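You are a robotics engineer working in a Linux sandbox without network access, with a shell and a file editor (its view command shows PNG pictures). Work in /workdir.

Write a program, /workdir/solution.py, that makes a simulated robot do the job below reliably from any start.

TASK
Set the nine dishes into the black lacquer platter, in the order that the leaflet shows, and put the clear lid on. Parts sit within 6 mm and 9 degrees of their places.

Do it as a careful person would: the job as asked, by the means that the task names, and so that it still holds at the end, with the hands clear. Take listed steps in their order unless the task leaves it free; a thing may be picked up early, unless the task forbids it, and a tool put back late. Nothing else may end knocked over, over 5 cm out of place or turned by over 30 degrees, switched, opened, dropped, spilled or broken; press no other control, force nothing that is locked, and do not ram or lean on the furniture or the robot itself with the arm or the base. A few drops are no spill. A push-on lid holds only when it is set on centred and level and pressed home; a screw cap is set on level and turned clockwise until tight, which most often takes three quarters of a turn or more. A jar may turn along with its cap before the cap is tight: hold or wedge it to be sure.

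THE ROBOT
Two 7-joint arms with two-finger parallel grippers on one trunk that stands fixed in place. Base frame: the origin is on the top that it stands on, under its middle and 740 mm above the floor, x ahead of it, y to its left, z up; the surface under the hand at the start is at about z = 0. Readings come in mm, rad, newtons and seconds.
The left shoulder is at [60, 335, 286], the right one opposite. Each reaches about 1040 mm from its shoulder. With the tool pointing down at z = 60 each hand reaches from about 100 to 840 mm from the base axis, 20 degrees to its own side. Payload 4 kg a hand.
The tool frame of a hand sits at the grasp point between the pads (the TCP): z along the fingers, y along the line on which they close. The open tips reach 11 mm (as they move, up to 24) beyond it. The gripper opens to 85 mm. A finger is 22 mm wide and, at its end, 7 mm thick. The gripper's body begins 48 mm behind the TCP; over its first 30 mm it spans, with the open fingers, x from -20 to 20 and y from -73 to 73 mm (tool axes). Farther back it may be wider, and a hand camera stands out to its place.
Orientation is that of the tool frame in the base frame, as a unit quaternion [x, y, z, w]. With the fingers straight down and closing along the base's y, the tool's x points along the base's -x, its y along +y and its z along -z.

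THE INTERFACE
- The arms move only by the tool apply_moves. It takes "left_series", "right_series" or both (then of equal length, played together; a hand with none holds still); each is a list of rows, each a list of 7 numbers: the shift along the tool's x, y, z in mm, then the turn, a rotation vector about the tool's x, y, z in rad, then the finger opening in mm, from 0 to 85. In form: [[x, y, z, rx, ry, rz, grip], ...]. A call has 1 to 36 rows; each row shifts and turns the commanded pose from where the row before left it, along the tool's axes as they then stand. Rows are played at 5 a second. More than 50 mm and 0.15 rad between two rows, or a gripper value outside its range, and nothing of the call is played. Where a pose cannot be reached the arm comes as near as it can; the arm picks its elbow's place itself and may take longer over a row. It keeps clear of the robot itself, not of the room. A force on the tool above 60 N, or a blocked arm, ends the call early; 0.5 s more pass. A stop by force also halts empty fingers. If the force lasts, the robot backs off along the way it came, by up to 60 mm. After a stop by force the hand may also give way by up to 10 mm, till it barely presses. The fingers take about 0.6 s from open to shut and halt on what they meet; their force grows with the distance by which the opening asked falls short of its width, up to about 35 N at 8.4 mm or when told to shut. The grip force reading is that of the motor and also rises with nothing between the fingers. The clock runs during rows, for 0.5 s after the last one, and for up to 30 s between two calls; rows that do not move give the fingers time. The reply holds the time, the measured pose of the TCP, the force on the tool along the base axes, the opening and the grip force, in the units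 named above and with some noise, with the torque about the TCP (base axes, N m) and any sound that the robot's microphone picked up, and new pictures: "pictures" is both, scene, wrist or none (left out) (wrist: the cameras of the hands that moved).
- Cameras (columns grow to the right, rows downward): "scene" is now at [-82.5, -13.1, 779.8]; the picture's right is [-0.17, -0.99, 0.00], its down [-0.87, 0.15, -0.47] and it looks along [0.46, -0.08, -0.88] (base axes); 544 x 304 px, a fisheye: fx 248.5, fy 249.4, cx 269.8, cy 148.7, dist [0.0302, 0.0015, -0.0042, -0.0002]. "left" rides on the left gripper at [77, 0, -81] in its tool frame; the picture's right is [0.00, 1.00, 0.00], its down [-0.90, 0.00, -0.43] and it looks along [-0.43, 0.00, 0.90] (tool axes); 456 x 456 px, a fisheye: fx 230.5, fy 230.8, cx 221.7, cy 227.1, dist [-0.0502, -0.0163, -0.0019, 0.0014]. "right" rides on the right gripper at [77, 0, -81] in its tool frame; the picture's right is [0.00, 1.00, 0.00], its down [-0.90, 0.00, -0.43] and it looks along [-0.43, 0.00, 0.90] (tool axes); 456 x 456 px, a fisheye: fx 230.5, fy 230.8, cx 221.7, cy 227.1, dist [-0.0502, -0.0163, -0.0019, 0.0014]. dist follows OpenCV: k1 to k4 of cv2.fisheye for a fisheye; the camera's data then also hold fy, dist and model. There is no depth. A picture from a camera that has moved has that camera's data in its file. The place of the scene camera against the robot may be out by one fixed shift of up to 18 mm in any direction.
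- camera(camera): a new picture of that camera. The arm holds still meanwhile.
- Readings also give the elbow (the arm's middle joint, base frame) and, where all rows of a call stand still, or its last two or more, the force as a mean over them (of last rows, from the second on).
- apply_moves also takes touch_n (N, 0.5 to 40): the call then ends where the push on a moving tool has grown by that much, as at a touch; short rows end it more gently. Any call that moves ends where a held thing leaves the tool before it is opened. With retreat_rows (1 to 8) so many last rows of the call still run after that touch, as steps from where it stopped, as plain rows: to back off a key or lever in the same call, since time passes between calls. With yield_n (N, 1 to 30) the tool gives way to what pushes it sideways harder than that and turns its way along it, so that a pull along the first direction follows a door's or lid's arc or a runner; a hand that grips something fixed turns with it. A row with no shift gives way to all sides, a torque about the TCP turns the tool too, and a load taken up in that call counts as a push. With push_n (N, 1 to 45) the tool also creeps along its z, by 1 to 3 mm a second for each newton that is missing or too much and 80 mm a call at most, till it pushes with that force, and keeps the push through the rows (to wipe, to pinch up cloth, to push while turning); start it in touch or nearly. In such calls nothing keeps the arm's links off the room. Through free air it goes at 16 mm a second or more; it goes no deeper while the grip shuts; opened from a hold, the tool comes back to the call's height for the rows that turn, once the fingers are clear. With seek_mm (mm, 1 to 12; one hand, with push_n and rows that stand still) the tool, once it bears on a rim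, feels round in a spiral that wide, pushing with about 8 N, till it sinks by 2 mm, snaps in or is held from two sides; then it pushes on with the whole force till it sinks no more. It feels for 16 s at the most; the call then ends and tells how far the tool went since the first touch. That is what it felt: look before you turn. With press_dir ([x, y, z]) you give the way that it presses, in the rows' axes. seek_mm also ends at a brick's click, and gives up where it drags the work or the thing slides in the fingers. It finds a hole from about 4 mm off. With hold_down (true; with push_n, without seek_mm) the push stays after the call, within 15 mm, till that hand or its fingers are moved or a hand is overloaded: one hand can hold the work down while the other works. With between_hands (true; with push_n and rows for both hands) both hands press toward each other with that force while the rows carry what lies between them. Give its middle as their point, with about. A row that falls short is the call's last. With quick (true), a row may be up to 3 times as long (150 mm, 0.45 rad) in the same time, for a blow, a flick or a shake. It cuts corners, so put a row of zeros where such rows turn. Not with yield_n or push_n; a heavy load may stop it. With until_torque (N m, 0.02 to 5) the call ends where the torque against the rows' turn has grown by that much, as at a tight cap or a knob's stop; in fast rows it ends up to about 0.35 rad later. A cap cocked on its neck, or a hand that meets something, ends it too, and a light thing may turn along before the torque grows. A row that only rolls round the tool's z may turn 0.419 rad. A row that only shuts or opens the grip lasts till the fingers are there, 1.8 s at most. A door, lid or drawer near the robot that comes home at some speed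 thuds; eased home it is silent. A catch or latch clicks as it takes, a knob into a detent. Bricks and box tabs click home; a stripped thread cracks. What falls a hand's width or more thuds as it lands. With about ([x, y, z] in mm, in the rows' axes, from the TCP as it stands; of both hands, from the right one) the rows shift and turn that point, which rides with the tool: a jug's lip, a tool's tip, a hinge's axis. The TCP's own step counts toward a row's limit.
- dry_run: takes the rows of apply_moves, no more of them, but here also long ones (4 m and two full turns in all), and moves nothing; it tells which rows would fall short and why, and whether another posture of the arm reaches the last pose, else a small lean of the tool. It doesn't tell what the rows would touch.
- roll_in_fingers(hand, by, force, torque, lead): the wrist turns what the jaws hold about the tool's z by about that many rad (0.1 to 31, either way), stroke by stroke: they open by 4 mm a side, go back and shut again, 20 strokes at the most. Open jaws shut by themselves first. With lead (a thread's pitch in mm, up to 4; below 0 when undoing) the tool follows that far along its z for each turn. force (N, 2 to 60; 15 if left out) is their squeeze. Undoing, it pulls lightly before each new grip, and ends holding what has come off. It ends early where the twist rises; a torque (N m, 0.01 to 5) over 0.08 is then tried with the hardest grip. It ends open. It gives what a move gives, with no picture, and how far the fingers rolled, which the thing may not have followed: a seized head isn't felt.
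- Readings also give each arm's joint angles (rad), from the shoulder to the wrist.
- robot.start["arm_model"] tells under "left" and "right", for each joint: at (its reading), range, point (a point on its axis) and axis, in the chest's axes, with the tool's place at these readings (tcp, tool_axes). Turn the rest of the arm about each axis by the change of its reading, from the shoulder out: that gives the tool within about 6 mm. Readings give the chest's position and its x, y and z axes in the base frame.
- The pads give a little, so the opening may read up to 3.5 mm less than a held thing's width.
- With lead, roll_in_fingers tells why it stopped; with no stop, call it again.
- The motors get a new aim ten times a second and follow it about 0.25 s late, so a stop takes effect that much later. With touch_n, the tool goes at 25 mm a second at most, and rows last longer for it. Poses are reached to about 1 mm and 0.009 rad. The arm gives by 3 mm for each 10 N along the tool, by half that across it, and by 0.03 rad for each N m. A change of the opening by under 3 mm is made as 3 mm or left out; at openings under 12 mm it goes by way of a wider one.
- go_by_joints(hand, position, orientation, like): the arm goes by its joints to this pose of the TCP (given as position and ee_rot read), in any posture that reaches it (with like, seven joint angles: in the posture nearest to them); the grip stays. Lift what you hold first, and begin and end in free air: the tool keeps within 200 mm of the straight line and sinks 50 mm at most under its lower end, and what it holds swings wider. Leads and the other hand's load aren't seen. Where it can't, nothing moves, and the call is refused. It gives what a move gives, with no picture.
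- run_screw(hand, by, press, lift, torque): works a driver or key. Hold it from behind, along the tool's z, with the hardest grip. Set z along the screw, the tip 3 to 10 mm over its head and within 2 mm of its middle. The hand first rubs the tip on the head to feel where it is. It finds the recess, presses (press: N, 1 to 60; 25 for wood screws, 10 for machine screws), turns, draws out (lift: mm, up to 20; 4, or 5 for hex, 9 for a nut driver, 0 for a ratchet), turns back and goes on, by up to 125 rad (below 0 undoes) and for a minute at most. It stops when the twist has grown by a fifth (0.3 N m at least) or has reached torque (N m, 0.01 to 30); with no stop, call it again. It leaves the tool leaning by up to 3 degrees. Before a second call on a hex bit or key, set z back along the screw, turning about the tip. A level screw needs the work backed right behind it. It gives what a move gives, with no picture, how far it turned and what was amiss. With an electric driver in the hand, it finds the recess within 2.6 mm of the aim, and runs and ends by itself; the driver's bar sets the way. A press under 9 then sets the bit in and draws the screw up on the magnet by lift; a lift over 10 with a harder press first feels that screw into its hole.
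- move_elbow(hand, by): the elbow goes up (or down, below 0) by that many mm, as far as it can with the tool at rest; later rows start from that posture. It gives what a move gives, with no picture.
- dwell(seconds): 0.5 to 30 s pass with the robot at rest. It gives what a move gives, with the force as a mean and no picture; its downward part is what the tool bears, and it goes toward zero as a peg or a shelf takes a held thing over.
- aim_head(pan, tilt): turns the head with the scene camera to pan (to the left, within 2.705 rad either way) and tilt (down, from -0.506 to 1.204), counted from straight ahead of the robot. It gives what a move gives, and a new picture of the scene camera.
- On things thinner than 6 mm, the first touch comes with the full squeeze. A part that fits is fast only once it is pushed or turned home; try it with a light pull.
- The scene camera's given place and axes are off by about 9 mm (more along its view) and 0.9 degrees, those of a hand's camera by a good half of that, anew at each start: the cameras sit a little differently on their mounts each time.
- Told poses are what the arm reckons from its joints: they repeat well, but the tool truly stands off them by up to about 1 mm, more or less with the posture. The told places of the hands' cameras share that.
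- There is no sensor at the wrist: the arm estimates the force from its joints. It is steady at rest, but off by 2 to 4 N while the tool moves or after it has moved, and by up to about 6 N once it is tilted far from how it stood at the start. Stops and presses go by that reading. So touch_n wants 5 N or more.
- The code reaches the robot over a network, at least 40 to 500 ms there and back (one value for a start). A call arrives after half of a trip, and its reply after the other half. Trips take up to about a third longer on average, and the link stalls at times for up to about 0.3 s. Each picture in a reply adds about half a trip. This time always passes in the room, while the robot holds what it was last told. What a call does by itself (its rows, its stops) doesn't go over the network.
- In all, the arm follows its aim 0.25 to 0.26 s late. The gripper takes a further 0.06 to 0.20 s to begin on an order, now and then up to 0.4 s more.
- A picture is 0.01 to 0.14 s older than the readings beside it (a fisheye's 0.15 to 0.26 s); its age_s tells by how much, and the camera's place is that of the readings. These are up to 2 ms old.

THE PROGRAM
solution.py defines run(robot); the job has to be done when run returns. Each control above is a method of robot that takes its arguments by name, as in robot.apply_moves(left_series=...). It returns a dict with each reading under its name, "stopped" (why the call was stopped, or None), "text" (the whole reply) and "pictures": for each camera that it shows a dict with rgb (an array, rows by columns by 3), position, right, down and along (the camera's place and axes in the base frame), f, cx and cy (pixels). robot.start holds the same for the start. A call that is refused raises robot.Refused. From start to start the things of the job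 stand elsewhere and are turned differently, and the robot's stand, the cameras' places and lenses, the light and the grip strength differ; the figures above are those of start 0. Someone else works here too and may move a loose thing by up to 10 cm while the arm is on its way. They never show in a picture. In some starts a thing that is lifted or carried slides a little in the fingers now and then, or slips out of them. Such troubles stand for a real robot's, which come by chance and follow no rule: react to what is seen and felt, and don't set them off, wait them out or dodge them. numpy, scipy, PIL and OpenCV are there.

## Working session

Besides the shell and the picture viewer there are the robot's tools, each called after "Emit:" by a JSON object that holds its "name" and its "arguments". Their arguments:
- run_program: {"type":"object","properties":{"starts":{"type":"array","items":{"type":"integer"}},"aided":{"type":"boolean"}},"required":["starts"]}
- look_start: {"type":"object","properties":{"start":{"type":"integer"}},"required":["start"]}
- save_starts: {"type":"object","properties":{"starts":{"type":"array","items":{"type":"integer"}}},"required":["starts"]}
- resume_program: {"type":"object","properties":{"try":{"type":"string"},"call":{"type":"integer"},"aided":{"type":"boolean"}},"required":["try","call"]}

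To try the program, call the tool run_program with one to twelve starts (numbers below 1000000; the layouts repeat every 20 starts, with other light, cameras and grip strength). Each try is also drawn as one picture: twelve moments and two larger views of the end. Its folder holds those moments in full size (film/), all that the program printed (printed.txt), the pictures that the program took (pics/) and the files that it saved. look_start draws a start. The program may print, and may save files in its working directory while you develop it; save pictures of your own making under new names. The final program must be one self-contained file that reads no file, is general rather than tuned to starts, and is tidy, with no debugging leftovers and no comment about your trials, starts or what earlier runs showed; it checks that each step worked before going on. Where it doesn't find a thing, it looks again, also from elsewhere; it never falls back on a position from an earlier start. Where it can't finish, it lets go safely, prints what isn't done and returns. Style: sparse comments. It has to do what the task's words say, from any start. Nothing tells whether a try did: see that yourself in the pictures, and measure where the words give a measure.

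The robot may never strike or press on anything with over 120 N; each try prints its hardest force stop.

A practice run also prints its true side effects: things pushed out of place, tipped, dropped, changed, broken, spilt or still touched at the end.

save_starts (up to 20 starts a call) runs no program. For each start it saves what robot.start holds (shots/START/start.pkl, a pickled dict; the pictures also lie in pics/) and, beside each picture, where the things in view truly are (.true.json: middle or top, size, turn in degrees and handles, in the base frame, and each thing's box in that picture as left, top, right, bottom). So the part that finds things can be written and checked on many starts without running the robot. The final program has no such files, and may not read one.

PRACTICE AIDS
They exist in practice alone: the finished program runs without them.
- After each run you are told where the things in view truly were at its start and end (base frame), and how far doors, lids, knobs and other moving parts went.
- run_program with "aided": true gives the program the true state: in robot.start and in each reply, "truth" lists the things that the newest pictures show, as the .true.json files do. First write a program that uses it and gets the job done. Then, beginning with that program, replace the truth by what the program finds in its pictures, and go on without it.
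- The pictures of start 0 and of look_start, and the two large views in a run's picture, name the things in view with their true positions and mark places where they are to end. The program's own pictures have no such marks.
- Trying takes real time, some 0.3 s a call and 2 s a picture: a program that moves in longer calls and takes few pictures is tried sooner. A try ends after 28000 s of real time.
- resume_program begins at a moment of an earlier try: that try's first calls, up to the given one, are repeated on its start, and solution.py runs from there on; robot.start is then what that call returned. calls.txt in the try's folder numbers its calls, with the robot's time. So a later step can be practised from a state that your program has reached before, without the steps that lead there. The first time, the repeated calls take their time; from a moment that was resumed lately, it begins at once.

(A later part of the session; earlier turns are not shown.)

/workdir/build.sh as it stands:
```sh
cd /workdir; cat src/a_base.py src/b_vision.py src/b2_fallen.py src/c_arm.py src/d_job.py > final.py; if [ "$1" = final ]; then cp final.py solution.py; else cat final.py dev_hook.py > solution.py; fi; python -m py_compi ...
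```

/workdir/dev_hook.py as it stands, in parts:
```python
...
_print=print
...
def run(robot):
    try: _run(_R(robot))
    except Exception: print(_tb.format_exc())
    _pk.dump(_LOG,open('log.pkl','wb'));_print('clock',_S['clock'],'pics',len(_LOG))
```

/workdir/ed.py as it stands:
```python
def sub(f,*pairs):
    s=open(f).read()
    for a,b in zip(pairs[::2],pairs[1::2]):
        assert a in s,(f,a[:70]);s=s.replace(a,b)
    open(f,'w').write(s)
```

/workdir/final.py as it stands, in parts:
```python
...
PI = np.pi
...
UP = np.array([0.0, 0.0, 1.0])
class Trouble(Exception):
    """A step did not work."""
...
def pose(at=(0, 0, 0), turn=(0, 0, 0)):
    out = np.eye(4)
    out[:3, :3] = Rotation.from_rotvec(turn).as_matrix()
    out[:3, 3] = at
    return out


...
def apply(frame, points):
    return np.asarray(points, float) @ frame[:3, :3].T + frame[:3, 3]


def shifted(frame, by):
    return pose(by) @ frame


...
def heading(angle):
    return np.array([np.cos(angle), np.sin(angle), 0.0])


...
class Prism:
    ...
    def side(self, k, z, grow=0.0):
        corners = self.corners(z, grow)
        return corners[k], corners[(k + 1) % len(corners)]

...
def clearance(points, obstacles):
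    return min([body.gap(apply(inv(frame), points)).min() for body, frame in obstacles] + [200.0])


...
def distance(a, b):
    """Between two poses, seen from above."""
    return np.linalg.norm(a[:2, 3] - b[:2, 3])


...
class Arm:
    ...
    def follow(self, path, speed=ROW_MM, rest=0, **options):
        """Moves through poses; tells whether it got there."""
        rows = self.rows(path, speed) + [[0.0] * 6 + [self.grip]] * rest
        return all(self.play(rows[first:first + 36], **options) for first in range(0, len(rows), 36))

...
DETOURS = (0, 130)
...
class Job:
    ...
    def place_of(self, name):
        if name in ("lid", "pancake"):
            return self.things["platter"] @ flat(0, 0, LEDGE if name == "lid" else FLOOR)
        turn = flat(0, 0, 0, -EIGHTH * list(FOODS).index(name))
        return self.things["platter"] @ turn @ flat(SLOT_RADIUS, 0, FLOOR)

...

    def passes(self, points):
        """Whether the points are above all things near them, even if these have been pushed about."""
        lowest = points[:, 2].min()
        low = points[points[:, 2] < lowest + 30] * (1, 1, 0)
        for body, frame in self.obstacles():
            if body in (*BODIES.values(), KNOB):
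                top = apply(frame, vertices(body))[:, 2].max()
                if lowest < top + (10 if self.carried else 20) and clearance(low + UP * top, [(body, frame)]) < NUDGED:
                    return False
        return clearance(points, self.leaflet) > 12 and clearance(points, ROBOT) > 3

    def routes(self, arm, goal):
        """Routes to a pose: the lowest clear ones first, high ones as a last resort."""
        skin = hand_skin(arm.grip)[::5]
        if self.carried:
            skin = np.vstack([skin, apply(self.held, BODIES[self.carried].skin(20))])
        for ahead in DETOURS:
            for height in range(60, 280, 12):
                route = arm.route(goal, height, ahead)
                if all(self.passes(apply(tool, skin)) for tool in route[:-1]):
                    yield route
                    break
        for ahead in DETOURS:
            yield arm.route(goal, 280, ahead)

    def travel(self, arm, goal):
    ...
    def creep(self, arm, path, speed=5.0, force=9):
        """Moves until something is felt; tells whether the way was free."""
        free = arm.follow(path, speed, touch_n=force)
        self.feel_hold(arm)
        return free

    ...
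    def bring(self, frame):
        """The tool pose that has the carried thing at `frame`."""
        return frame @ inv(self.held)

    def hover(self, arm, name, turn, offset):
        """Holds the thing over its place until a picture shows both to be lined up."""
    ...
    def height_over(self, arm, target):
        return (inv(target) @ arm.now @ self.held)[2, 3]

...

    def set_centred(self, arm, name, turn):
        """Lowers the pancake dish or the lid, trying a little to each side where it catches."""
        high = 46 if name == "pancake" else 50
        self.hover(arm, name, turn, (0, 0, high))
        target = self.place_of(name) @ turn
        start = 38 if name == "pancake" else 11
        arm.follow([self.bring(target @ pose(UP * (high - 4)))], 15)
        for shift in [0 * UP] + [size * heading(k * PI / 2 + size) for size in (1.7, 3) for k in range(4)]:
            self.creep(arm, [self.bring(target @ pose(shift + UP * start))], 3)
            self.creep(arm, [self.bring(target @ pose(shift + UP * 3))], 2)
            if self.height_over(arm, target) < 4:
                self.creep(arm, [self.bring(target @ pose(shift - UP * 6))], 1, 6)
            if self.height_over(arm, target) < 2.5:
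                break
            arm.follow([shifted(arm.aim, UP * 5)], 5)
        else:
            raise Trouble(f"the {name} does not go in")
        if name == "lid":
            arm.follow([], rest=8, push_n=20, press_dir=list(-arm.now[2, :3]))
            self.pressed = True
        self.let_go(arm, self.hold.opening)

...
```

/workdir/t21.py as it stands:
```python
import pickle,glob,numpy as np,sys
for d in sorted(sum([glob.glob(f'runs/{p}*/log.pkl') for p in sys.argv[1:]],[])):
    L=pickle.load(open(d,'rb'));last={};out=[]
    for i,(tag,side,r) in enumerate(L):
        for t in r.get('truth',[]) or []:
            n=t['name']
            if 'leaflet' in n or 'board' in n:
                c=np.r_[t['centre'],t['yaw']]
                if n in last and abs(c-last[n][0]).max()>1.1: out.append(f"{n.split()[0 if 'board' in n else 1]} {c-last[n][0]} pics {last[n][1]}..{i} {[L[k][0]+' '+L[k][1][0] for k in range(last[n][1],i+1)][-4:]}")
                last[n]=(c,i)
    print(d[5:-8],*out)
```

View /workdir/v/x.png

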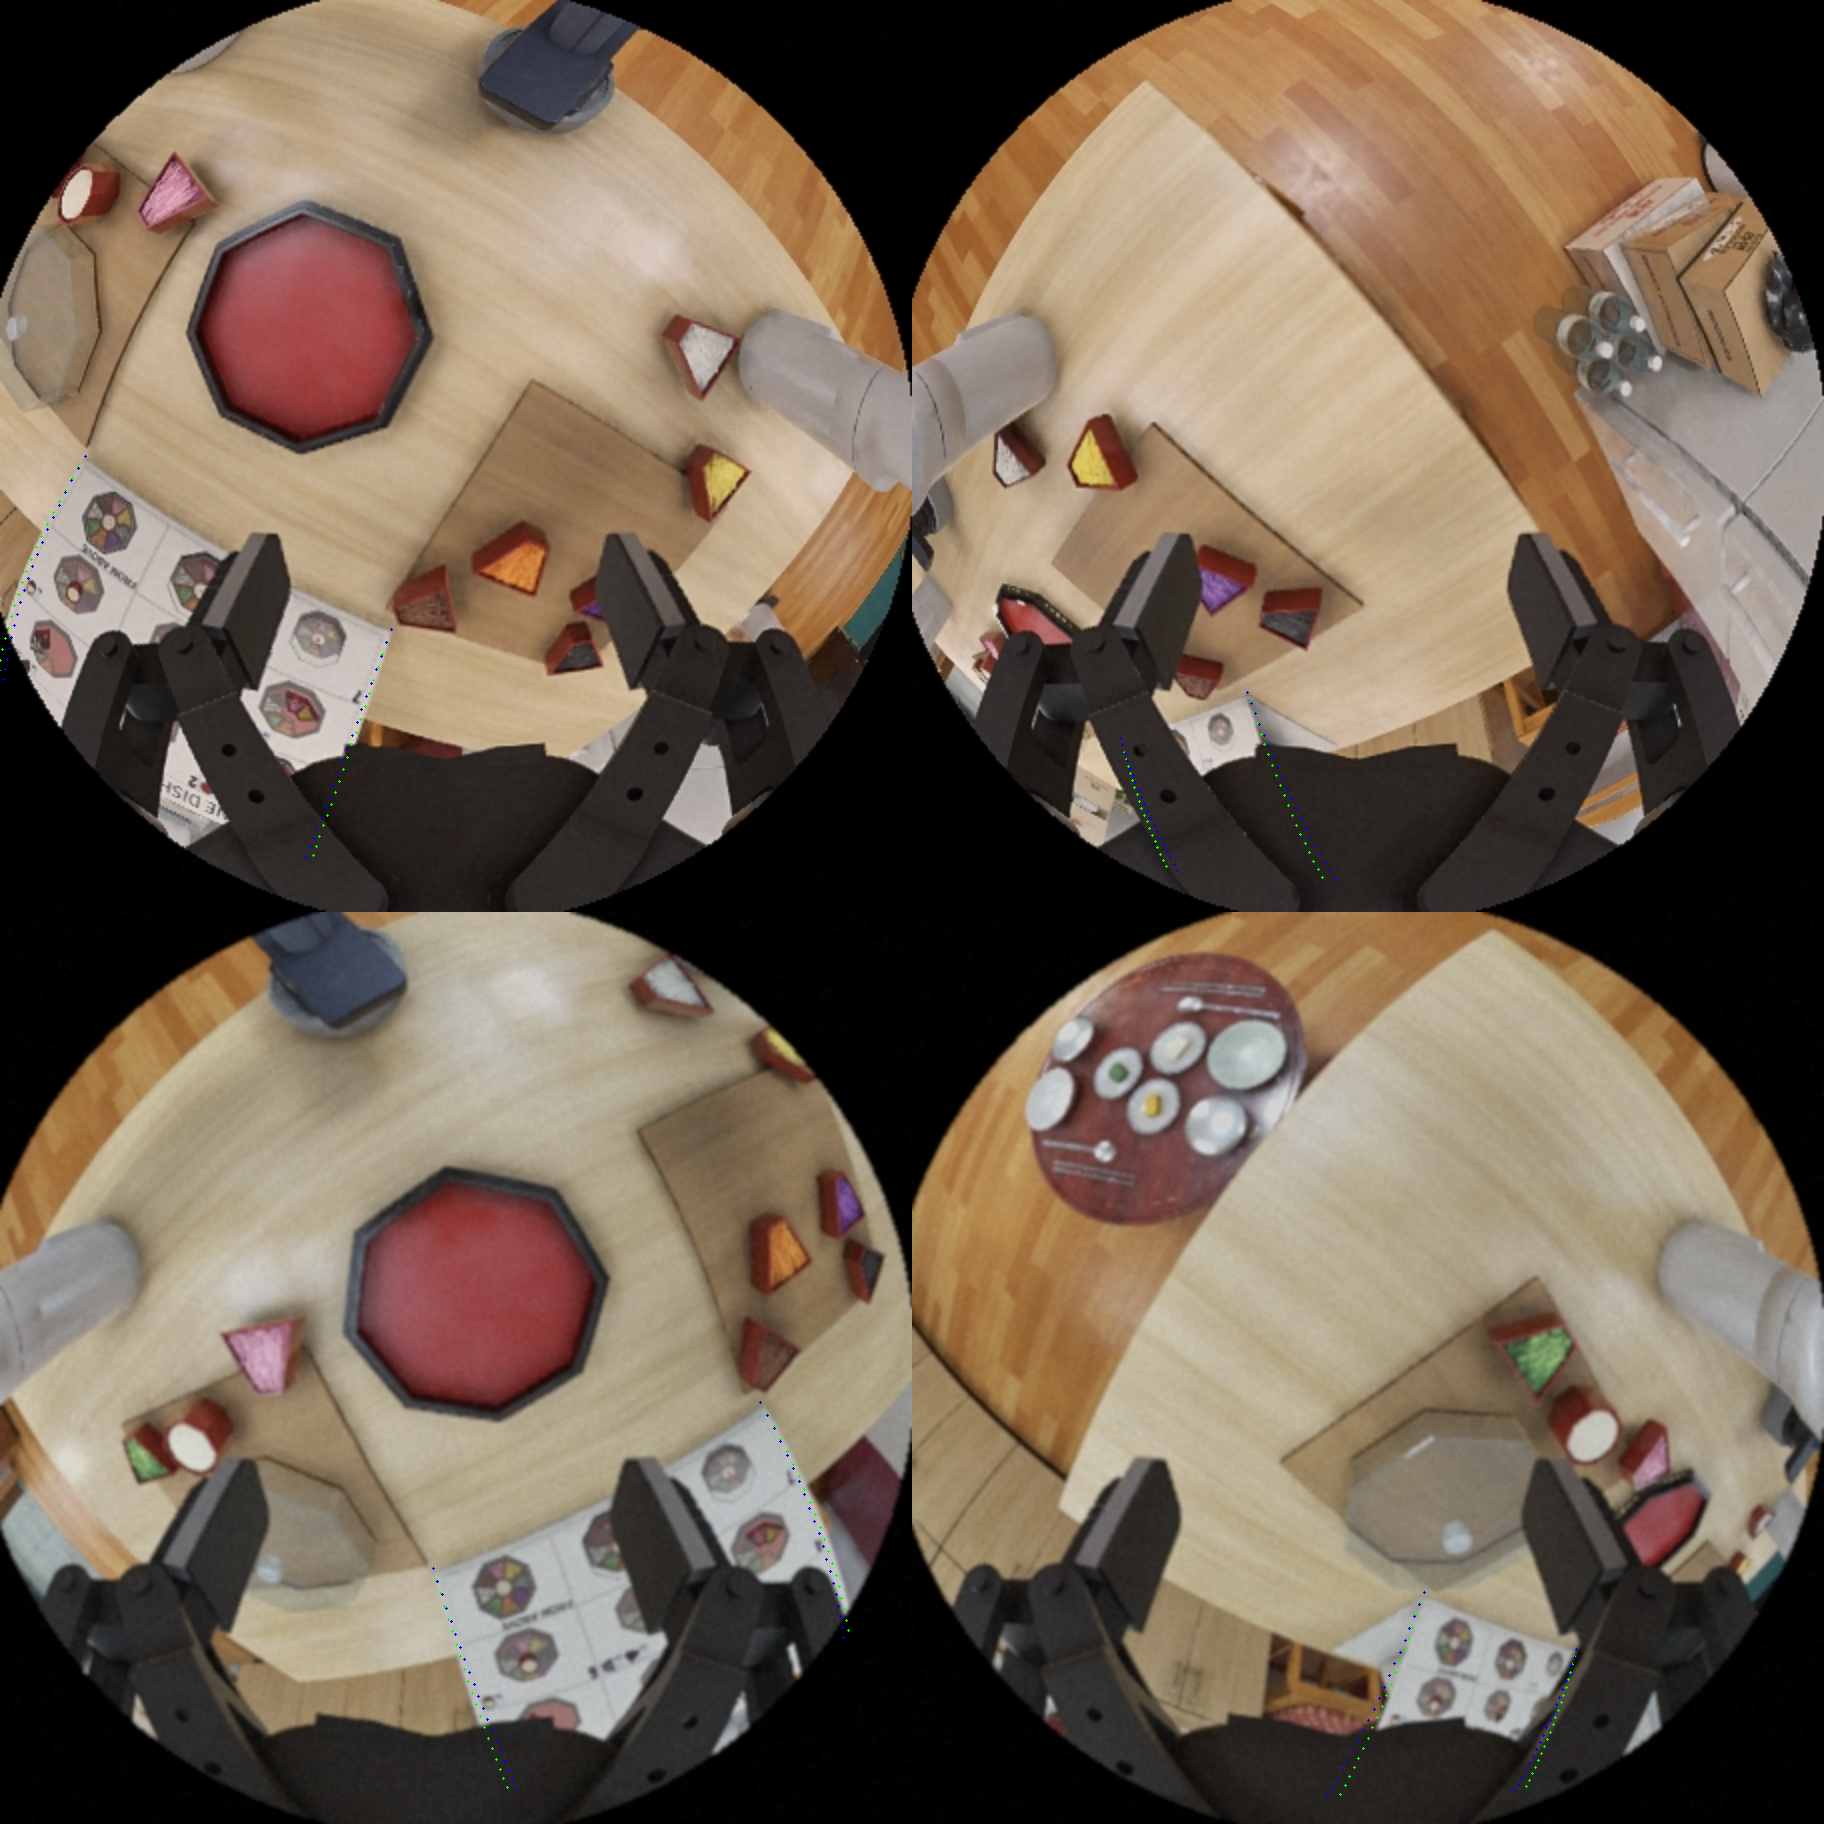

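```bash
cd /workdir && cat > e6.py <<'E'
from ed import sub
sub('src/d_job.py',
'''    def passes(self, points):
        """Whether the points are above all things near them, even if these have been pushed about."""
''','''    def passes(self, points, berth):
        """Whether the points are `berth` off the leaflet, and above all things near them even if these were moved."""
''',
'clearance(points, self.leaflet) > 12 and','clearance(points, self.leaflet) > berth and',
'''        for ahead in DETOURS:
            for height in range(60, 280, 12):
                route = arm.route(goal, height, ahead)
                if all(self.passes(apply(tool, skin)) for tool in route[:-1]):
                    yield route
                    break
        for ahead in DETOURS:
            yield arm.route(goal, 280, ahead)
''','''
        def berth(tool):
            return min(50.0, 12 + 0.3 * min(distance(tool, arm.aim), distance(tool, goal)))

        for ahead in DETOURS:
            for height in range(60, 330, 12):
                route = arm.route(goal, height, ahead)
                if all(self.passes(apply(tool, skin), berth(tool)) for tool in route[:-1]):
                    yield route
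                    break
        for ahead in DETOURS:
            yield arm.route(goal, 330, ahead)
''',
'''    def set_centred(self, arm, name, turn):
        """Lowers the pancake dish or the lid, trying a little to each side where it catches."""
        high = 46 if name == "pancake" else 50
        self.hover(arm, name, turn, (0, 0, high))
        target = self.place_of(name) @ turn
        start = 38 if name == "pancake" else 11
        arm.follow([self.bring(target @ pose(UP * (high - 4)))], 15)
        for shift in [0 * UP] + [size * heading(k * PI / 2 + size) for size in (1.7, 3) for k in range(4)]:
            self.creep(arm, [self.bring(target @ pose(shift + UP * start))], 3)
            self.creep(arm, [self.bring(target @ pose(shift + UP * 3))], 2)
            if self.height_over(arm, target) < 4:
                self.creep(arm, [self.bring(target @ pose(shift - UP * 6))], 1, 6)
            if self.height_over(arm, target) < 2.5:
                break
            arm.follow([shifted(arm.aim, UP * 5)], 5)
        else:
            raise Trouble(f"the {name} does not go in")
''','''    def goes_down(self, arm, target, start):
        """Lowers the carried thing from `start` above a pose; tells whether it got there, else backs off."""
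        self.creep(arm, [self.bring(shifted(target, UP * start))], 3)
        self.creep(arm, [self.bring(shifted(target, UP * 3))], 2)
        if self.height_over(arm, target) < 4:
            self.creep(arm, [self.bring(shifted(target, -UP * 6))], 1, 6)
        if self.height_over(arm, target) < 2.5:
            return True
        arm.follow([shifted(arm.aim, UP * 5)], 5)
        return False

    def set_centred(self, arm, name, turn):
        """Sets the pancake dish or the lid; where it catches, lines it up anew and tries a little to each side."""
        high, start = (46, 38) if name == "pancake" else (50, 11)
        for size in (0, 1.7, 3):
            self.hover(arm, name, turn, UP * high)
            target = self.place_of(name) @ turn
            arm.follow([self.bring(shifted(target, UP * (high - 4)))], 15)
            shifts = [0 * UP] + [size * heading(k * PI / 2 + size) for k in range(4) if size]
            if any(self.goes_down(arm, target @ pose(shift), start) for shift in shifts):
                break
            self.creep(arm, [shifted(arm.aim, UP * (high - self.height_over(arm, target)))], 5)
        else:
            raise Trouble(f"the {name} does not go in")
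''')
sub('dev_hook.py','''    _pk.dump(_LOG''','''    for t in robot.camera(camera='scene').get('truth',[]) or []:
        if 'leaflet' in t['name']: _print('leaflet at end',t['centre'],t['yaw'])
    _pk.dump(_LOG''')
E
python e6.py; sh build.sh; awk 'length>120{print FILENAME": "FNR}' final.py; python t22.py | cut -c1-60
```

```text
to 44 zmax 300 xmax 607 clear 46.0 at 25 [606.67 145.21 271.
to 38 zmax 300 xmax 622 clear 49.9 at 21 [620.49 141.84 300.
to 44 zmax 330 xmax 587 clear 94.5 at 25 [586.02 151.8  330.
to 38 zmax 330 xmax 614 clear 72.7 at 21 [612.28 145.81 330.
from 12 zmax 132 xmax 329 clear 166.9 at 11 [328.5 -93.7  94
from 14 zmax 132 xmax 354 clear 166.9 at 13 [328.5 -93.7  94
from 12 zmax 330 xmax 329 clear 166.9 at 11 [328.5 -93.7  94
from 12 zmax 330 xmax 336 clear 166.9 at 11 [328.5 -93.7  94
```

Emit:
{"name": "run_program", "arguments": {"starts": [108,7,48,104], "aided": true}}

```text
start 108: the program ran to its end; ended at 929 s after 470 calls; force stops 0; side effects: none; picture: runs/025_start108/film.png
truly, at the start (base frame, mm): lacquer platter middle [293.0, 26.0, 12.0], turned -15.0 degrees; carrot dish middle [343.0, 266.0, 25.0], turned -174.0 degrees; cucumber dish middle [236.0, -438.0, 17.0], turned -114.0 degrees; egg white dish middle [188.0, 419.0, 17.0], turned 10.0 degrees; beef dish middle [510.0, 277.0, 23.0], turned 103.0 degrees; pickled radish dish middle [148.0, -178.0, 17.0], turned 1.0 degrees; egg yolk dish middle [124.0, 224.0, 17.0], turned 29.0 degrees; mushroom dish middle [472.0, 383.0, 25.0], turned 172.0 degrees; red cabbage dish middle [356.0, 360.0, 25.0], turned -91.0 degrees; pancake dish middle [255.0, -289.0, 32.0], turned 76.0 degrees; platter lid middle [418.0, -282.0, 43.0],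 turned -91.0 degrees; second platter board middle [375.0, -281.0, 4.0], turned -91.0 degrees; first platter board middle [355.0, 300.0, 4.0], turned -91.0 degrees; platter leaflet middle [635.0, 10.0, 133.0], turned -90.0 degrees
truly, at the end (base frame, mm): lacquer platter middle [295.0, 26.0, 12.0], turned -15.0 degrees; carrot dish middle [352.0, 11.0, 25.0], turned -104.0 degrees; cucumber dish middle [325.0, -24.0, 25.0], turned -149.0 degrees; egg white dish middle [280.0, -30.0, 25.0], turned 165.0 degrees; beef dish middle [244.0, -4.0, 25.0], turned 120.0 degrees; pickled radish dish middle [238.0, 41.0, 25.0], turned 75.0 degrees; egg yolk dish middle [265.0, 77.0, 25.0], turned 31.0 degrees; mushroom dish middle [309.0, 83.0, 25.0], turned -15.0 degrees; red cabbage dish middle [346.0, 55.0, 25.0], turned -59.0 degrees; pancake dish middle [296.0, 26.0, 32.0], turned 76.0 degrees; platter lid middle [295.0, 27.0, 52.0], turned -15.0 degrees
Trying again: the left hand has no way there
Trying again: the left hand has no way there
Trying again: the left hand has no way there
The platter is filled and its lid is on.
clock 929.1 pics 87

start 7: the program ran to its end; ended at 934 s after 420 calls; force stops 0; side effects: none; picture: runs/025_start7/film.png
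truly, at the start (base frame, mm): lacquer platter middle [282.0, -51.0, 12.0], turned -176.0 degrees; carrot dish middle [362.0, 213.0, 25.0], turned -87.0 degrees; cucumber dish middle [232.0, -421.0, 25.0], turned -101.0 degrees; egg white dish middle [114.0, 232.0, 17.0], turned 0.0 degrees; beef dish middle [459.0, 167.0, 25.0], turned 41.0 degrees; pickled radish dish middle [230.0, -215.0, 24.0], turned 68.0 degrees; egg yolk dish middle [195.0, 334.0, 21.0], turned -14.0 degrees; mushroom dish middle [439.0, 357.0, 25.0], turned -54.0 degrees; red cabbage dish middle [355.0, 333.0, 25.0], turned -87.0 degrees; pancake dish middle [250.0, -330.0, 32.0], turned -101.0 degrees; platter lid middle [398.0, -360.0, 43.0], turned -101.0 degrees; platter leaflet middle [635.0, -40.0, 133.0], turned -90.0 degrees; first platter board middle [359.0, 273.0, 4.0], turned -87.0 degrees; second platter board middle [356.0, -351.0, 4.0], turned -101.0 degrees
truly, at the end (base frame, mm): lacquer platter middle [283.0, -52.0, 12.0], turned -176.0 degrees; carrot dish middle [342.0, -49.0, 25.0], turned -86.0 degrees; cucumber dish middle [327.0, -91.0, 25.0], turned -131.0 degrees; egg white dish middle [288.0, -111.0, 25.0], turned -176.0 degrees; beef dish middle [245.0, -96.0, 25.0], turned 138.0 degrees; pickled radish dish middle [224.0, -57.0, 25.0], turned 94.0 degrees; egg yolk dish middle [240.0, -13.0, 25.0], turned 49.0 degrees; mushroom dish middle [280.0, 7.0, 25.0], turned 4.0 degrees; red cabbage dish middle [322.0, -8.0, 25.0], turned -41.0 degrees; pancake dish middle [283.0, -53.0, 32.0], turned -131.0 degrees; platter lid middle [283.0, -51.0, 52.0], turned -41.0 degrees; second platter board middle [356.0, -351.0, 4.0], turned -101.0 degrees
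Trying again: the right hand has no way there
Trying again: the right hand has no way there
The platter is filled and its lid is on.
clock 932.9 pics 73

start 48: the program ran to its end; ended at 1017 s after 461 calls; force stops 0; side effects: none; picture: runs/025_start48/film.png
truly, at the start (base frame, mm): lacquer platter middle [293.0, 26.0, 12.0], turned -15.0 degrees; carrot dish middle [343.0, 266.0, 25.0], turned -174.0 degrees; cucumber dish middle [236.0, -438.0, 17.0], turned -114.0 degrees; egg white dish middle [188.0, 419.0, 17.0], turned 10.0 degrees; beef dish middle [510.0, 277.0, 23.0], turned 103.0 degrees; pickled radish dish middle [148.0, -178.0, 17.0], turned 1.0 degrees; egg yolk dish middle [124.0, 224.0, 17.0], turned 29.0 degrees; mushroom dish middle [472.0, 383.0, 25.0], turned 172.0 degrees; red cabbage dish middle [356.0, 360.0, 25.0], turned -91.0 degrees; pancake dish middle [255.0, -289.0, 32.0], turned 76.0 degrees; platter lid middle [418.0, -282.0, 43.0], turned -91.0 degrees; platter leaflet middle [635.0, 10.0, 133.0], turned -90.0 degrees; second platter board middle [375.0, -281.0, 4.0], turned -91.0 degrees; first platter board middle [355.0, 300.0, 4.0], turned -91.0 degrees
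truly, at the end (base frame, mm): lacquer platter middle [294.0, 26.0, 12.0], turned -15.0 degrees; carrot dish middle [351.0, 11.0, 25.0], turned -105.0 degrees; cucumber dish middle [324.0, -25.0, 25.0], turned -150.0 degrees; egg white dish middle [280.0, -30.0, 25.0], turned 165.0 degrees; beef dish middle [244.0, -4.0, 25.0], turned 120.0 degrees; pickled radish dish middle [237.0, 40.0, 25.0], turned 75.0 degrees; egg yolk dish middle [264.0, 76.0, 25.0], turned 31.0 degrees; mushroom dish middle [307.0, 83.0, 25.0], turned -13.0 degrees; red cabbage dish middle [346.0, 55.0, 25.0], turned -60.0 degrees; pancake dish middle [295.0, 26.0, 32.0], turned 75.0 degrees; platter lid middle [294.0, 27.0, 52.0], turned -15.0 degrees
The platter is filled and its lid is on.
clock 1015.9 pics 73

start 104: the program ran to its end; ended at 809 s after 402 calls; force stops 0; side effects: none; picture: runs/025_start104/film.png
truly, at the start (base frame, mm): lacquer platter middle [274.0, 45.0, 12.0], turned 174.0 degrees; carrot dish middle [331.0, 226.0, 25.0], turned -93.0 degrees; cucumber dish middle [195.0, -390.0, 23.0], turned -169.0 degrees; egg white dish middle [213.0, 374.0, 25.0], turned 144.0 degrees; beef dish middle [457.0, 235.0, 25.0], turned -18.0 degrees; pickled radish dish middle [261.0, -172.0, 25.0], turned 165.0 degrees; egg yolk dish middle [221.0, 241.0, 25.0], turned -15.0 degrees; mushroom dish middle [461.0, 445.0, 25.0], turned -143.0 degrees; red cabbage dish middle [352.0, 362.0, 25.0], turned 130.0 degrees; pancake dish middle [239.0, -248.0, 32.0], turned -98.0 degrees; platter lid middle [436.0, -360.0, 41.0], turned -129.0 degrees; second platter board middle [346.0, -264.0, 4.0], turned -98.0 degrees; platter leaflet middle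 [635.0, 88.0, 133.0], turned -90.0 degrees; first platter board middle [352.0, 338.0, 4.0], turned -89.0 degrees
truly, at the end (base frame, mm): lacquer platter middle [274.0, 45.0, 12.0], turned 174.0 degrees; carrot dish middle [333.0, 38.0, 25.0], turned -96.0 degrees; cucumber dish middle [311.0, 0.0, 25.0], turned -141.0 degrees; egg white dish middle [268.0, -13.0, 25.0], turned 174.0 degrees; beef dish middle [229.0, 8.0, 25.0], turned 129.0 degrees; pickled radish dish middle [216.0, 51.0, 25.0], turned 84.0 degrees; egg yolk dish middle [238.0, 91.0, 25.0], turned 39.0 degrees; mushroom dish middle [280.0, 104.0, 25.0], turned -6.0 degrees; red cabbage dish middle [321.0, 81.0, 25.0], turned -51.0 degrees; pancake dish middle [275.0, 45.0, 32.0], turned -97.0 degrees; platter lid middle [275.0, 46.0, 52.0], turned -96.0 degrees; first platter board middle [352.0, 338.0, 4.0], turned -89.0 degrees
Trying again: the red cabbage has moved
The platter is filled and its lid is on.
clock 809.2 pics 74
```

```bash
cd /workdir; python t21.py 025; for s in 108 7; do grep -v -E "^ *[0-9.]+ +(fit|#)" runs/025_start$s/debug.txt | grep -E -B8 -A3 "no way there" | cut -c1-200 | head -60; echo; done
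```

```text
025_start104
025_start108
025_start48
025_start7
 287.2    pic 32 # 130 right search_round cucumber [-1.82, 0.794, -1.716, 2.473, 0.939, 1.059, -0.202]
 287.2   fallen 0.8 [ 153.  -442.9    1.9] yaw -20.0 tilt 4.8  ERR [ 0.7 -0.7  1.9] 1.0 tilt 0
 287.2 search_round cucumber [ 154.3 -441.6    0.9] yaw -21.2 tilt 0.0 ERR [ 1.3 -0.6  0.9] -0.2 tilt 0 (18.9s)
 287.2 locate cucumber [ 154.3 -441.6    0.9] yaw -21.2 tilt 0.0 ERR [ 1.3 -0.6  0.9] -0.2 tilt 0 (21.1s)
 307.6 unwind right [-2.248, 0.515, -1.614, 1.778, 0.518, 1.41, -0.613] [-1.108, 0.077, 0.052, 1.803, -0.002, 1.264, 0.012] (np.float64(0.5442081643727097), np.float64(0.0030319107333947304)) ['clock:
 307.6 choose cucumber left direct=True w56 cost 15.3 lean 0.25 take [711.5, -1.4, 41.47, -0.54, 0.0, -0.25] leave [458.78, -0.77, 49.06, -1.85, 0.0, -0.25] (0.1s)
 307.6    dry dict_keys(['left_series']) (row 35: the arm would meet the other arm; short by 22.0 mm and 0.035 rad; another posture
 307.6    dry dict_keys(['left_series']) (row 35: the arm would meet the other arm; short by 22.0 mm and 0.0 rad; another posture o
 307.6 PRINT Trying again: the left hand has no way there
 317.7    pic 33 # 141 right locate cucumber [-1.042, 0.016, 0.03, 2.494, -0.003, 0.632, 2.609]
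 324.1    pic 34 # 144 right locate cucumber [-0.684, 0.216, 0.178, 2.503, -0.087, 0.429, 0.867]
 324.1 locate cucumber [ 156.8 -443.4   -0.6] yaw -21.2 tilt 5.6 ERR [ 2.3 -1.7 -0.7] -0.2 tilt 0 (2.1s)
 328.8 choose cucumber left direct=True w56 cost 21.3 lean 0.25 take [695.89, -1.44, 39.79, -0.52, 0.1, -0.25] leave [458.78, -0.77, 49.06, -1.85, 0.0, -0.25] (0.1s)
 328.8    dry dict_keys(['left_series']) (row 35: the arm would meet the other arm; short by 35.0 mm and 0.052 rad; another posture
 328.8    dry dict_keys(['left_series']) (row 35: the arm would meet the other arm; short by 34.0 mm and 0.0 rad; another posture o
 328.8 PRINT Trying again: the left hand has no way there
 339.0    pic 35 # 154 right locate cucumber [-0.705, 0.016, 0.384, 2.508, -0.009, 0.62, 2.63]
 345.5    pic 36 # 157 right locate cucumber [-0.414, 0.22, 0.496, 2.51, -0.234, 0.449, 1.045]
 345.5 locate cucumber [ 156.7 -443.4   -0.8] yaw -21.0 tilt 5.4 ERR [ 2.3 -1.8 -0.9] -0.0 tilt 0 (2.1s)
 350.2    dry dict_keys(['left_series']) (row 27: the arm would meet the other arm; short by 6.0 mm and 0.0 rad; another posture of
 350.2 choose cucumber left direct=True w56 cost 20.7 lean 0.25 take [694.08, -1.43, 39.58, 2.62, -0.1, 0.25] leave [459.35, -0.76, 49.06, 1.28, -0.0, 0.25] (0.1s)
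 350.2    dry dict_keys(['left_series']) (row 35: the arm would meet the other arm; short by 19.0 mm and 0.0 rad; no clear posture 
 350.2    dry dict_keys(['left_series']) (row 35: the arm would meet the other arm; short by 21.0 mm and 0.0 rad; another posture o
 350.2    dry dict_keys(['left_series']) (row 35: the arm would meet the other arm; short by 17.0 mm and 0.0 rad; no clear posture 
 350.2    dry dict_keys(['left_series']) (row 35: the arm would meet the other arm; short by 18.0 mm and 0.0 rad; another posture o
 350.2 PRINT Trying again: the left hand has no way there
 360.1    pic 37 # 170 right locate cucumber [-0.384, 0.007, 0.721, 2.517, -0.007, 0.62, 2.648]
 366.7    pic 38 # 173 right locate cucumber [-0.171, 0.265, 0.808, 2.52, -0.419, 0.475, 1.274]
 366.7 locate cucumber [ 156.8 -442.9   -0.9] yaw -21.3 tilt 5.5 ERR [ 2.3 -1.5 -1. ] -0.3 tilt 0 (2.3s)

 329.3 locate egg white [113.3 232.2   0.2] yaw 89.6 tilt 0.0 ERR [-0.7  0.2  0.2] -0.4 tilt 0 (2.2s)
 341.9    dry dict_keys(['right_series']) (row 23: the arm would meet the other arm; short by 27.0 mm and 0.07 rad; another posture 
 341.9    dry dict_keys(['right_series']) (row 21: the arm would meet the other arm; short by 30.0 mm and 0.017 rad; another posture
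 341.9 choose egg white right direct=True w56 cost 16.1 lean 0.25 take [579.6, 1.34, 40.76, 1.8, 0.0, -0.25] leave [259.32, 0.98, 49.06, -0.92, -0.0, -0.25] (0.2s)
 341.9    dry dict_keys(['right_series']) (row 35: the arm would meet the other arm; short by 4.0 mm and 0.017 rad; another posture 
 341.9    dry dict_keys(['right_series']) (row 36: the arm would meet the other arm; short by 94.0 mm and 0.0 rad; another posture o
 341.9    dry dict_keys(['right_series']) (row 36: the arm would meet the other arm; short by 237.0 mm and 0.0 rad; another posture 
 341.9    dry dict_keys(['right_series']) (row 36: the arm would meet the other arm; short by 236.0 mm and 0.0 rad; another posture 
 341.9 PRINT Trying again: the right hand has no way there
 359.7    pic 30 # 154 left locate egg white [0.737, 0.021, -0.579, 2.482, 0.026, 0.642, -2.656]
 367.1    pic 31 # 157 left locate egg white [0.511, 0.255, -0.595, 2.487, 0.318, 0.464, -1.098]
 367.1 locate egg white [113.4 232.1   0.1] yaw 89.6 tilt 0.0 ERR [-0.6  0.1  0.1] -0.4 tilt 0 (2.3s)
 379.5 choose egg white right direct=True w56 cost 19.1 lean 0.12 take [571.6, 1.41, 41.01, -1.41, -0.0, 0.12] leave [286.33, 0.87, 49.4, 2.34, 0.0, 0.12] (0.2s)
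 379.5    dry dict_keys(['right_series']) (row 36: the arm would meet the other arm; short by 216.0 mm and 0.0 rad; another posture 
 379.5    dry dict_keys(['right_series']) (row 36: the arm would meet the other arm; short by 216.0 mm and 0.0 rad; another posture 
 379.5 PRINT Trying again: the right hand has no way there
 396.8    pic 32 # 169 left locate egg white [0.482, 0.04, -0.834, 2.487, 0.045, 0.625, -2.667]
 403.8    pic 33 # 172 left locate egg white [0.19, 0.407, -1.059, 2.485, 0.709, 0.567, -1.56]
 403.8 locate egg white [113.6 232.   -0.1] yaw 89.6 tilt 0.0 ERR [-0.4  0.  -0.1] -0.4 tilt 0 (2.0s)
```

```bash
cd /workdir; wc -l src/*; cat src/c_arm.py
```

```text
   93 src/a_base.py
  123 src/b2_fallen.py
  447 src/b_vision.py
  129 src/c_arm.py
  705 src/d_job.py
 1497 total


# ---------------------------------------------------------------- arms

WRIST = 309.5
NEAR, FAR = 252.0, 722.0
ROW_MM, ROW_RAD = 40.0, 0.14


class Arm:
    def __init__(self, robot, side):
        self.robot, self.side = robot, side
        self.sign = 1 if side == "left" else -1
        self.shoulder = np.array([60.0, 332.0 * self.sign, 286.0])
        self.grip = 85.0
        self.aim = None
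        self.mount = np.eye(4)
        self.read(robot.start)

    def read(self, reply):
        self.reply = reply
        self.now = pose(reply[self.side + "_position"],
                        Rotation.from_quat(reply[self.side + "_ee_rot"]).as_rotvec())
        self.width = reply[self.side + "_grip_width"]
        self.joints = reply[self.side + "_joint angles"]
        self.through = not reply["stopped"] and "out of reach" not in reply["text"]
        slip = inv(self.now if self.aim is None else self.aim) @ self.now
        if self.aim is not None and self.through and np.linalg.norm(slip[:3, 3]) < 6:
            self.aim = self.aim @ pose(0.3 * slip[:3, 3], 0.3 * turn_of(slip))
        else:
            self.aim = self.now

    def polar(self, tool):
        """Wrist radius and bearing from the shoulder, tool height, twist from the bearing, lean."""
        wrist = tool[:3, 3] - WRIST * tool[:3, 2] - self.shoulder
        bearing = np.arctan2(wrist[1], wrist[0])
        upright = tool @ FLIP
        facing = yaw_of(upright)
        lean = turn_of(flat(0, 0, 0, -facing) @ upright)
        return np.array([np.hypot(*wrist[:2]), bearing, tool[2, 3], wrap(facing - bearing), *lean[:2]])

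    def from_polar(self, polar):
        radius, bearing, height, twist, *lean = polar
        tool = flat(0, 0, height, bearing + twist) @ pose(turn=(*lean, 0)) @ FLIP
        rise = height - WRIST * tool[2, 2] - self.shoulder[2]
        radius = np.clip(radius, np.sqrt(max(190 ** 2, NEAR ** 2 - rise ** 2)), np.sqrt(FAR ** 2 - rise ** 2))
        tool[:2, 3] = (self.shoulder + radius * heading(bearing) + WRIST * tool[:3, 2])[:2]
        return tool

    def slack(self, tool):
        """How far inside the arm's reach a pose lies."""
        wrist = tool[:3, 3] - WRIST * tool[:3, 2] - self.shoulder
        span = np.linalg.norm(wrist)
        return min(span - NEAR, FAR - span, np.hypot(*wrist[:2]) - 190)

    def sweep(self, start, end, twist=None):
        """Poses along an arc about the shoulder that keeps the last joint off its stops."""
        a, b = self.polar(start), self.polar(end)
        if twist is not None and abs(a[3]) > 2.4:
            a[3] = twist + wrap(a[3] - twist)
        steps = 2 + int(max(abs(b - a) / (25, 0.06, 25, 0.12, 0.08, 0.08)))
        return [self.from_polar(a + (b - a) * t) for t in np.arange(1, steps) / steps] + [end]

    def rows(self, path, speed):
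        rows, at = [], self.aim
        for goal in path:
            distance, angle = apart(at, goal)
            count = max(1, int(np.ceil(max(distance / speed, angle / ROW_RAD))))
            shift, turn = (goal - at)[:3, 3] / count, turn_of(inv(at) @ goal) / count
            for _ in range(count):
                step = at[:3, :3].T @ shift
                rows.append([*map(float, step), *map(float, turn), self.grip])
                at = at @ pose(step, turn)
        return rows

    def play(self, rows, **options):
        reply = self.robot.apply_moves(**{self.side + "_series": rows}, **options)
        for row in rows:
            self.aim = self.aim @ pose(row[:3], row[3:6])
        self.read(reply)
        return self.through

    def follow(self, path, speed=ROW_MM, rest=0, **options):
        """Moves through poses; tells whether it got there."""
        rows = self.rows(path, speed) + [[0.0] * 6 + [self.grip]] * rest
        return all(self.play(rows[first:first + 36], **options) for first in range(0, len(rows), 36))

    def within_reach(self, tool):
        return self.from_polar(self.polar(tool))

    def route(self, goal, height, ahead, start=None):
        """Up to at least `height`, round the shoulder and down to the goal; `ahead` keeps it farther off the robot."""
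        twist = -self.sign * self.joints[6] if start is None else None
        ends = [self.within_reach(shifted(end, UP * max(0.0, height - end[2, 3])))
                for end in (self.aim if start is None else start, goal)]
        if not ahead:
            return [ends[0], *self.sweep(*ends, twist), goal]
        wide = [self.within_reach(shifted(end, (ahead * (end[0, 3] < 250), 0, 0))) for end in ends]
        return [ends[0], wide[0], *self.sweep(*wide, twist), ends[1], goal]

    def can_follow(self, path):
        kept = np.unique(np.linspace(0, len(path) - 1, 36).round().astype(int))
        stops = [self.aim] + [path[i] for i in kept]
        steps = [inv(a) @ b for a, b in zip(stops, stops[1:])]
        rows = [[*map(float, step[:3, 3]), *map(float, turn_of(step)), self.grip] for step in steps]
        try:
            return "fall short" not in self.robot.dry_run(**{self.side + "_series": rows})["text"]
        except self.robot.Refused:
            return False

    def wound_up(self):
        """Whether the shoulder's joints have turned far against each other, and so toward their stops."""
        return abs(self.joints[2]) > 1.3

    def unwind(self, goal):
        """Goes to an upright pose in free air by the joints, ending with the elbow on top."""
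        _, bearing, _, twist, _, _ = self.polar(goal).tolist()
        like = [-self.sign * bearing, 0.1, 0.0, 1.9, 0.0, 1.2, -self.sign * twist]
        self.read(self.robot.go_by_joints(hand=self.side, position=goal[:3, 3].tolist(),
                                          orientation=Rotation.from_matrix(goal[:3, :3]).as_quat().tolist(),
                                          like=like))
        self.aim = self.now

    def set_grip(self, opening):
        self.grip = float(opening)
        self.follow([], rest=3)

    def picture(self):
        return View(self.robot.camera(camera=self.side)["pictures"][self.side], self)
```

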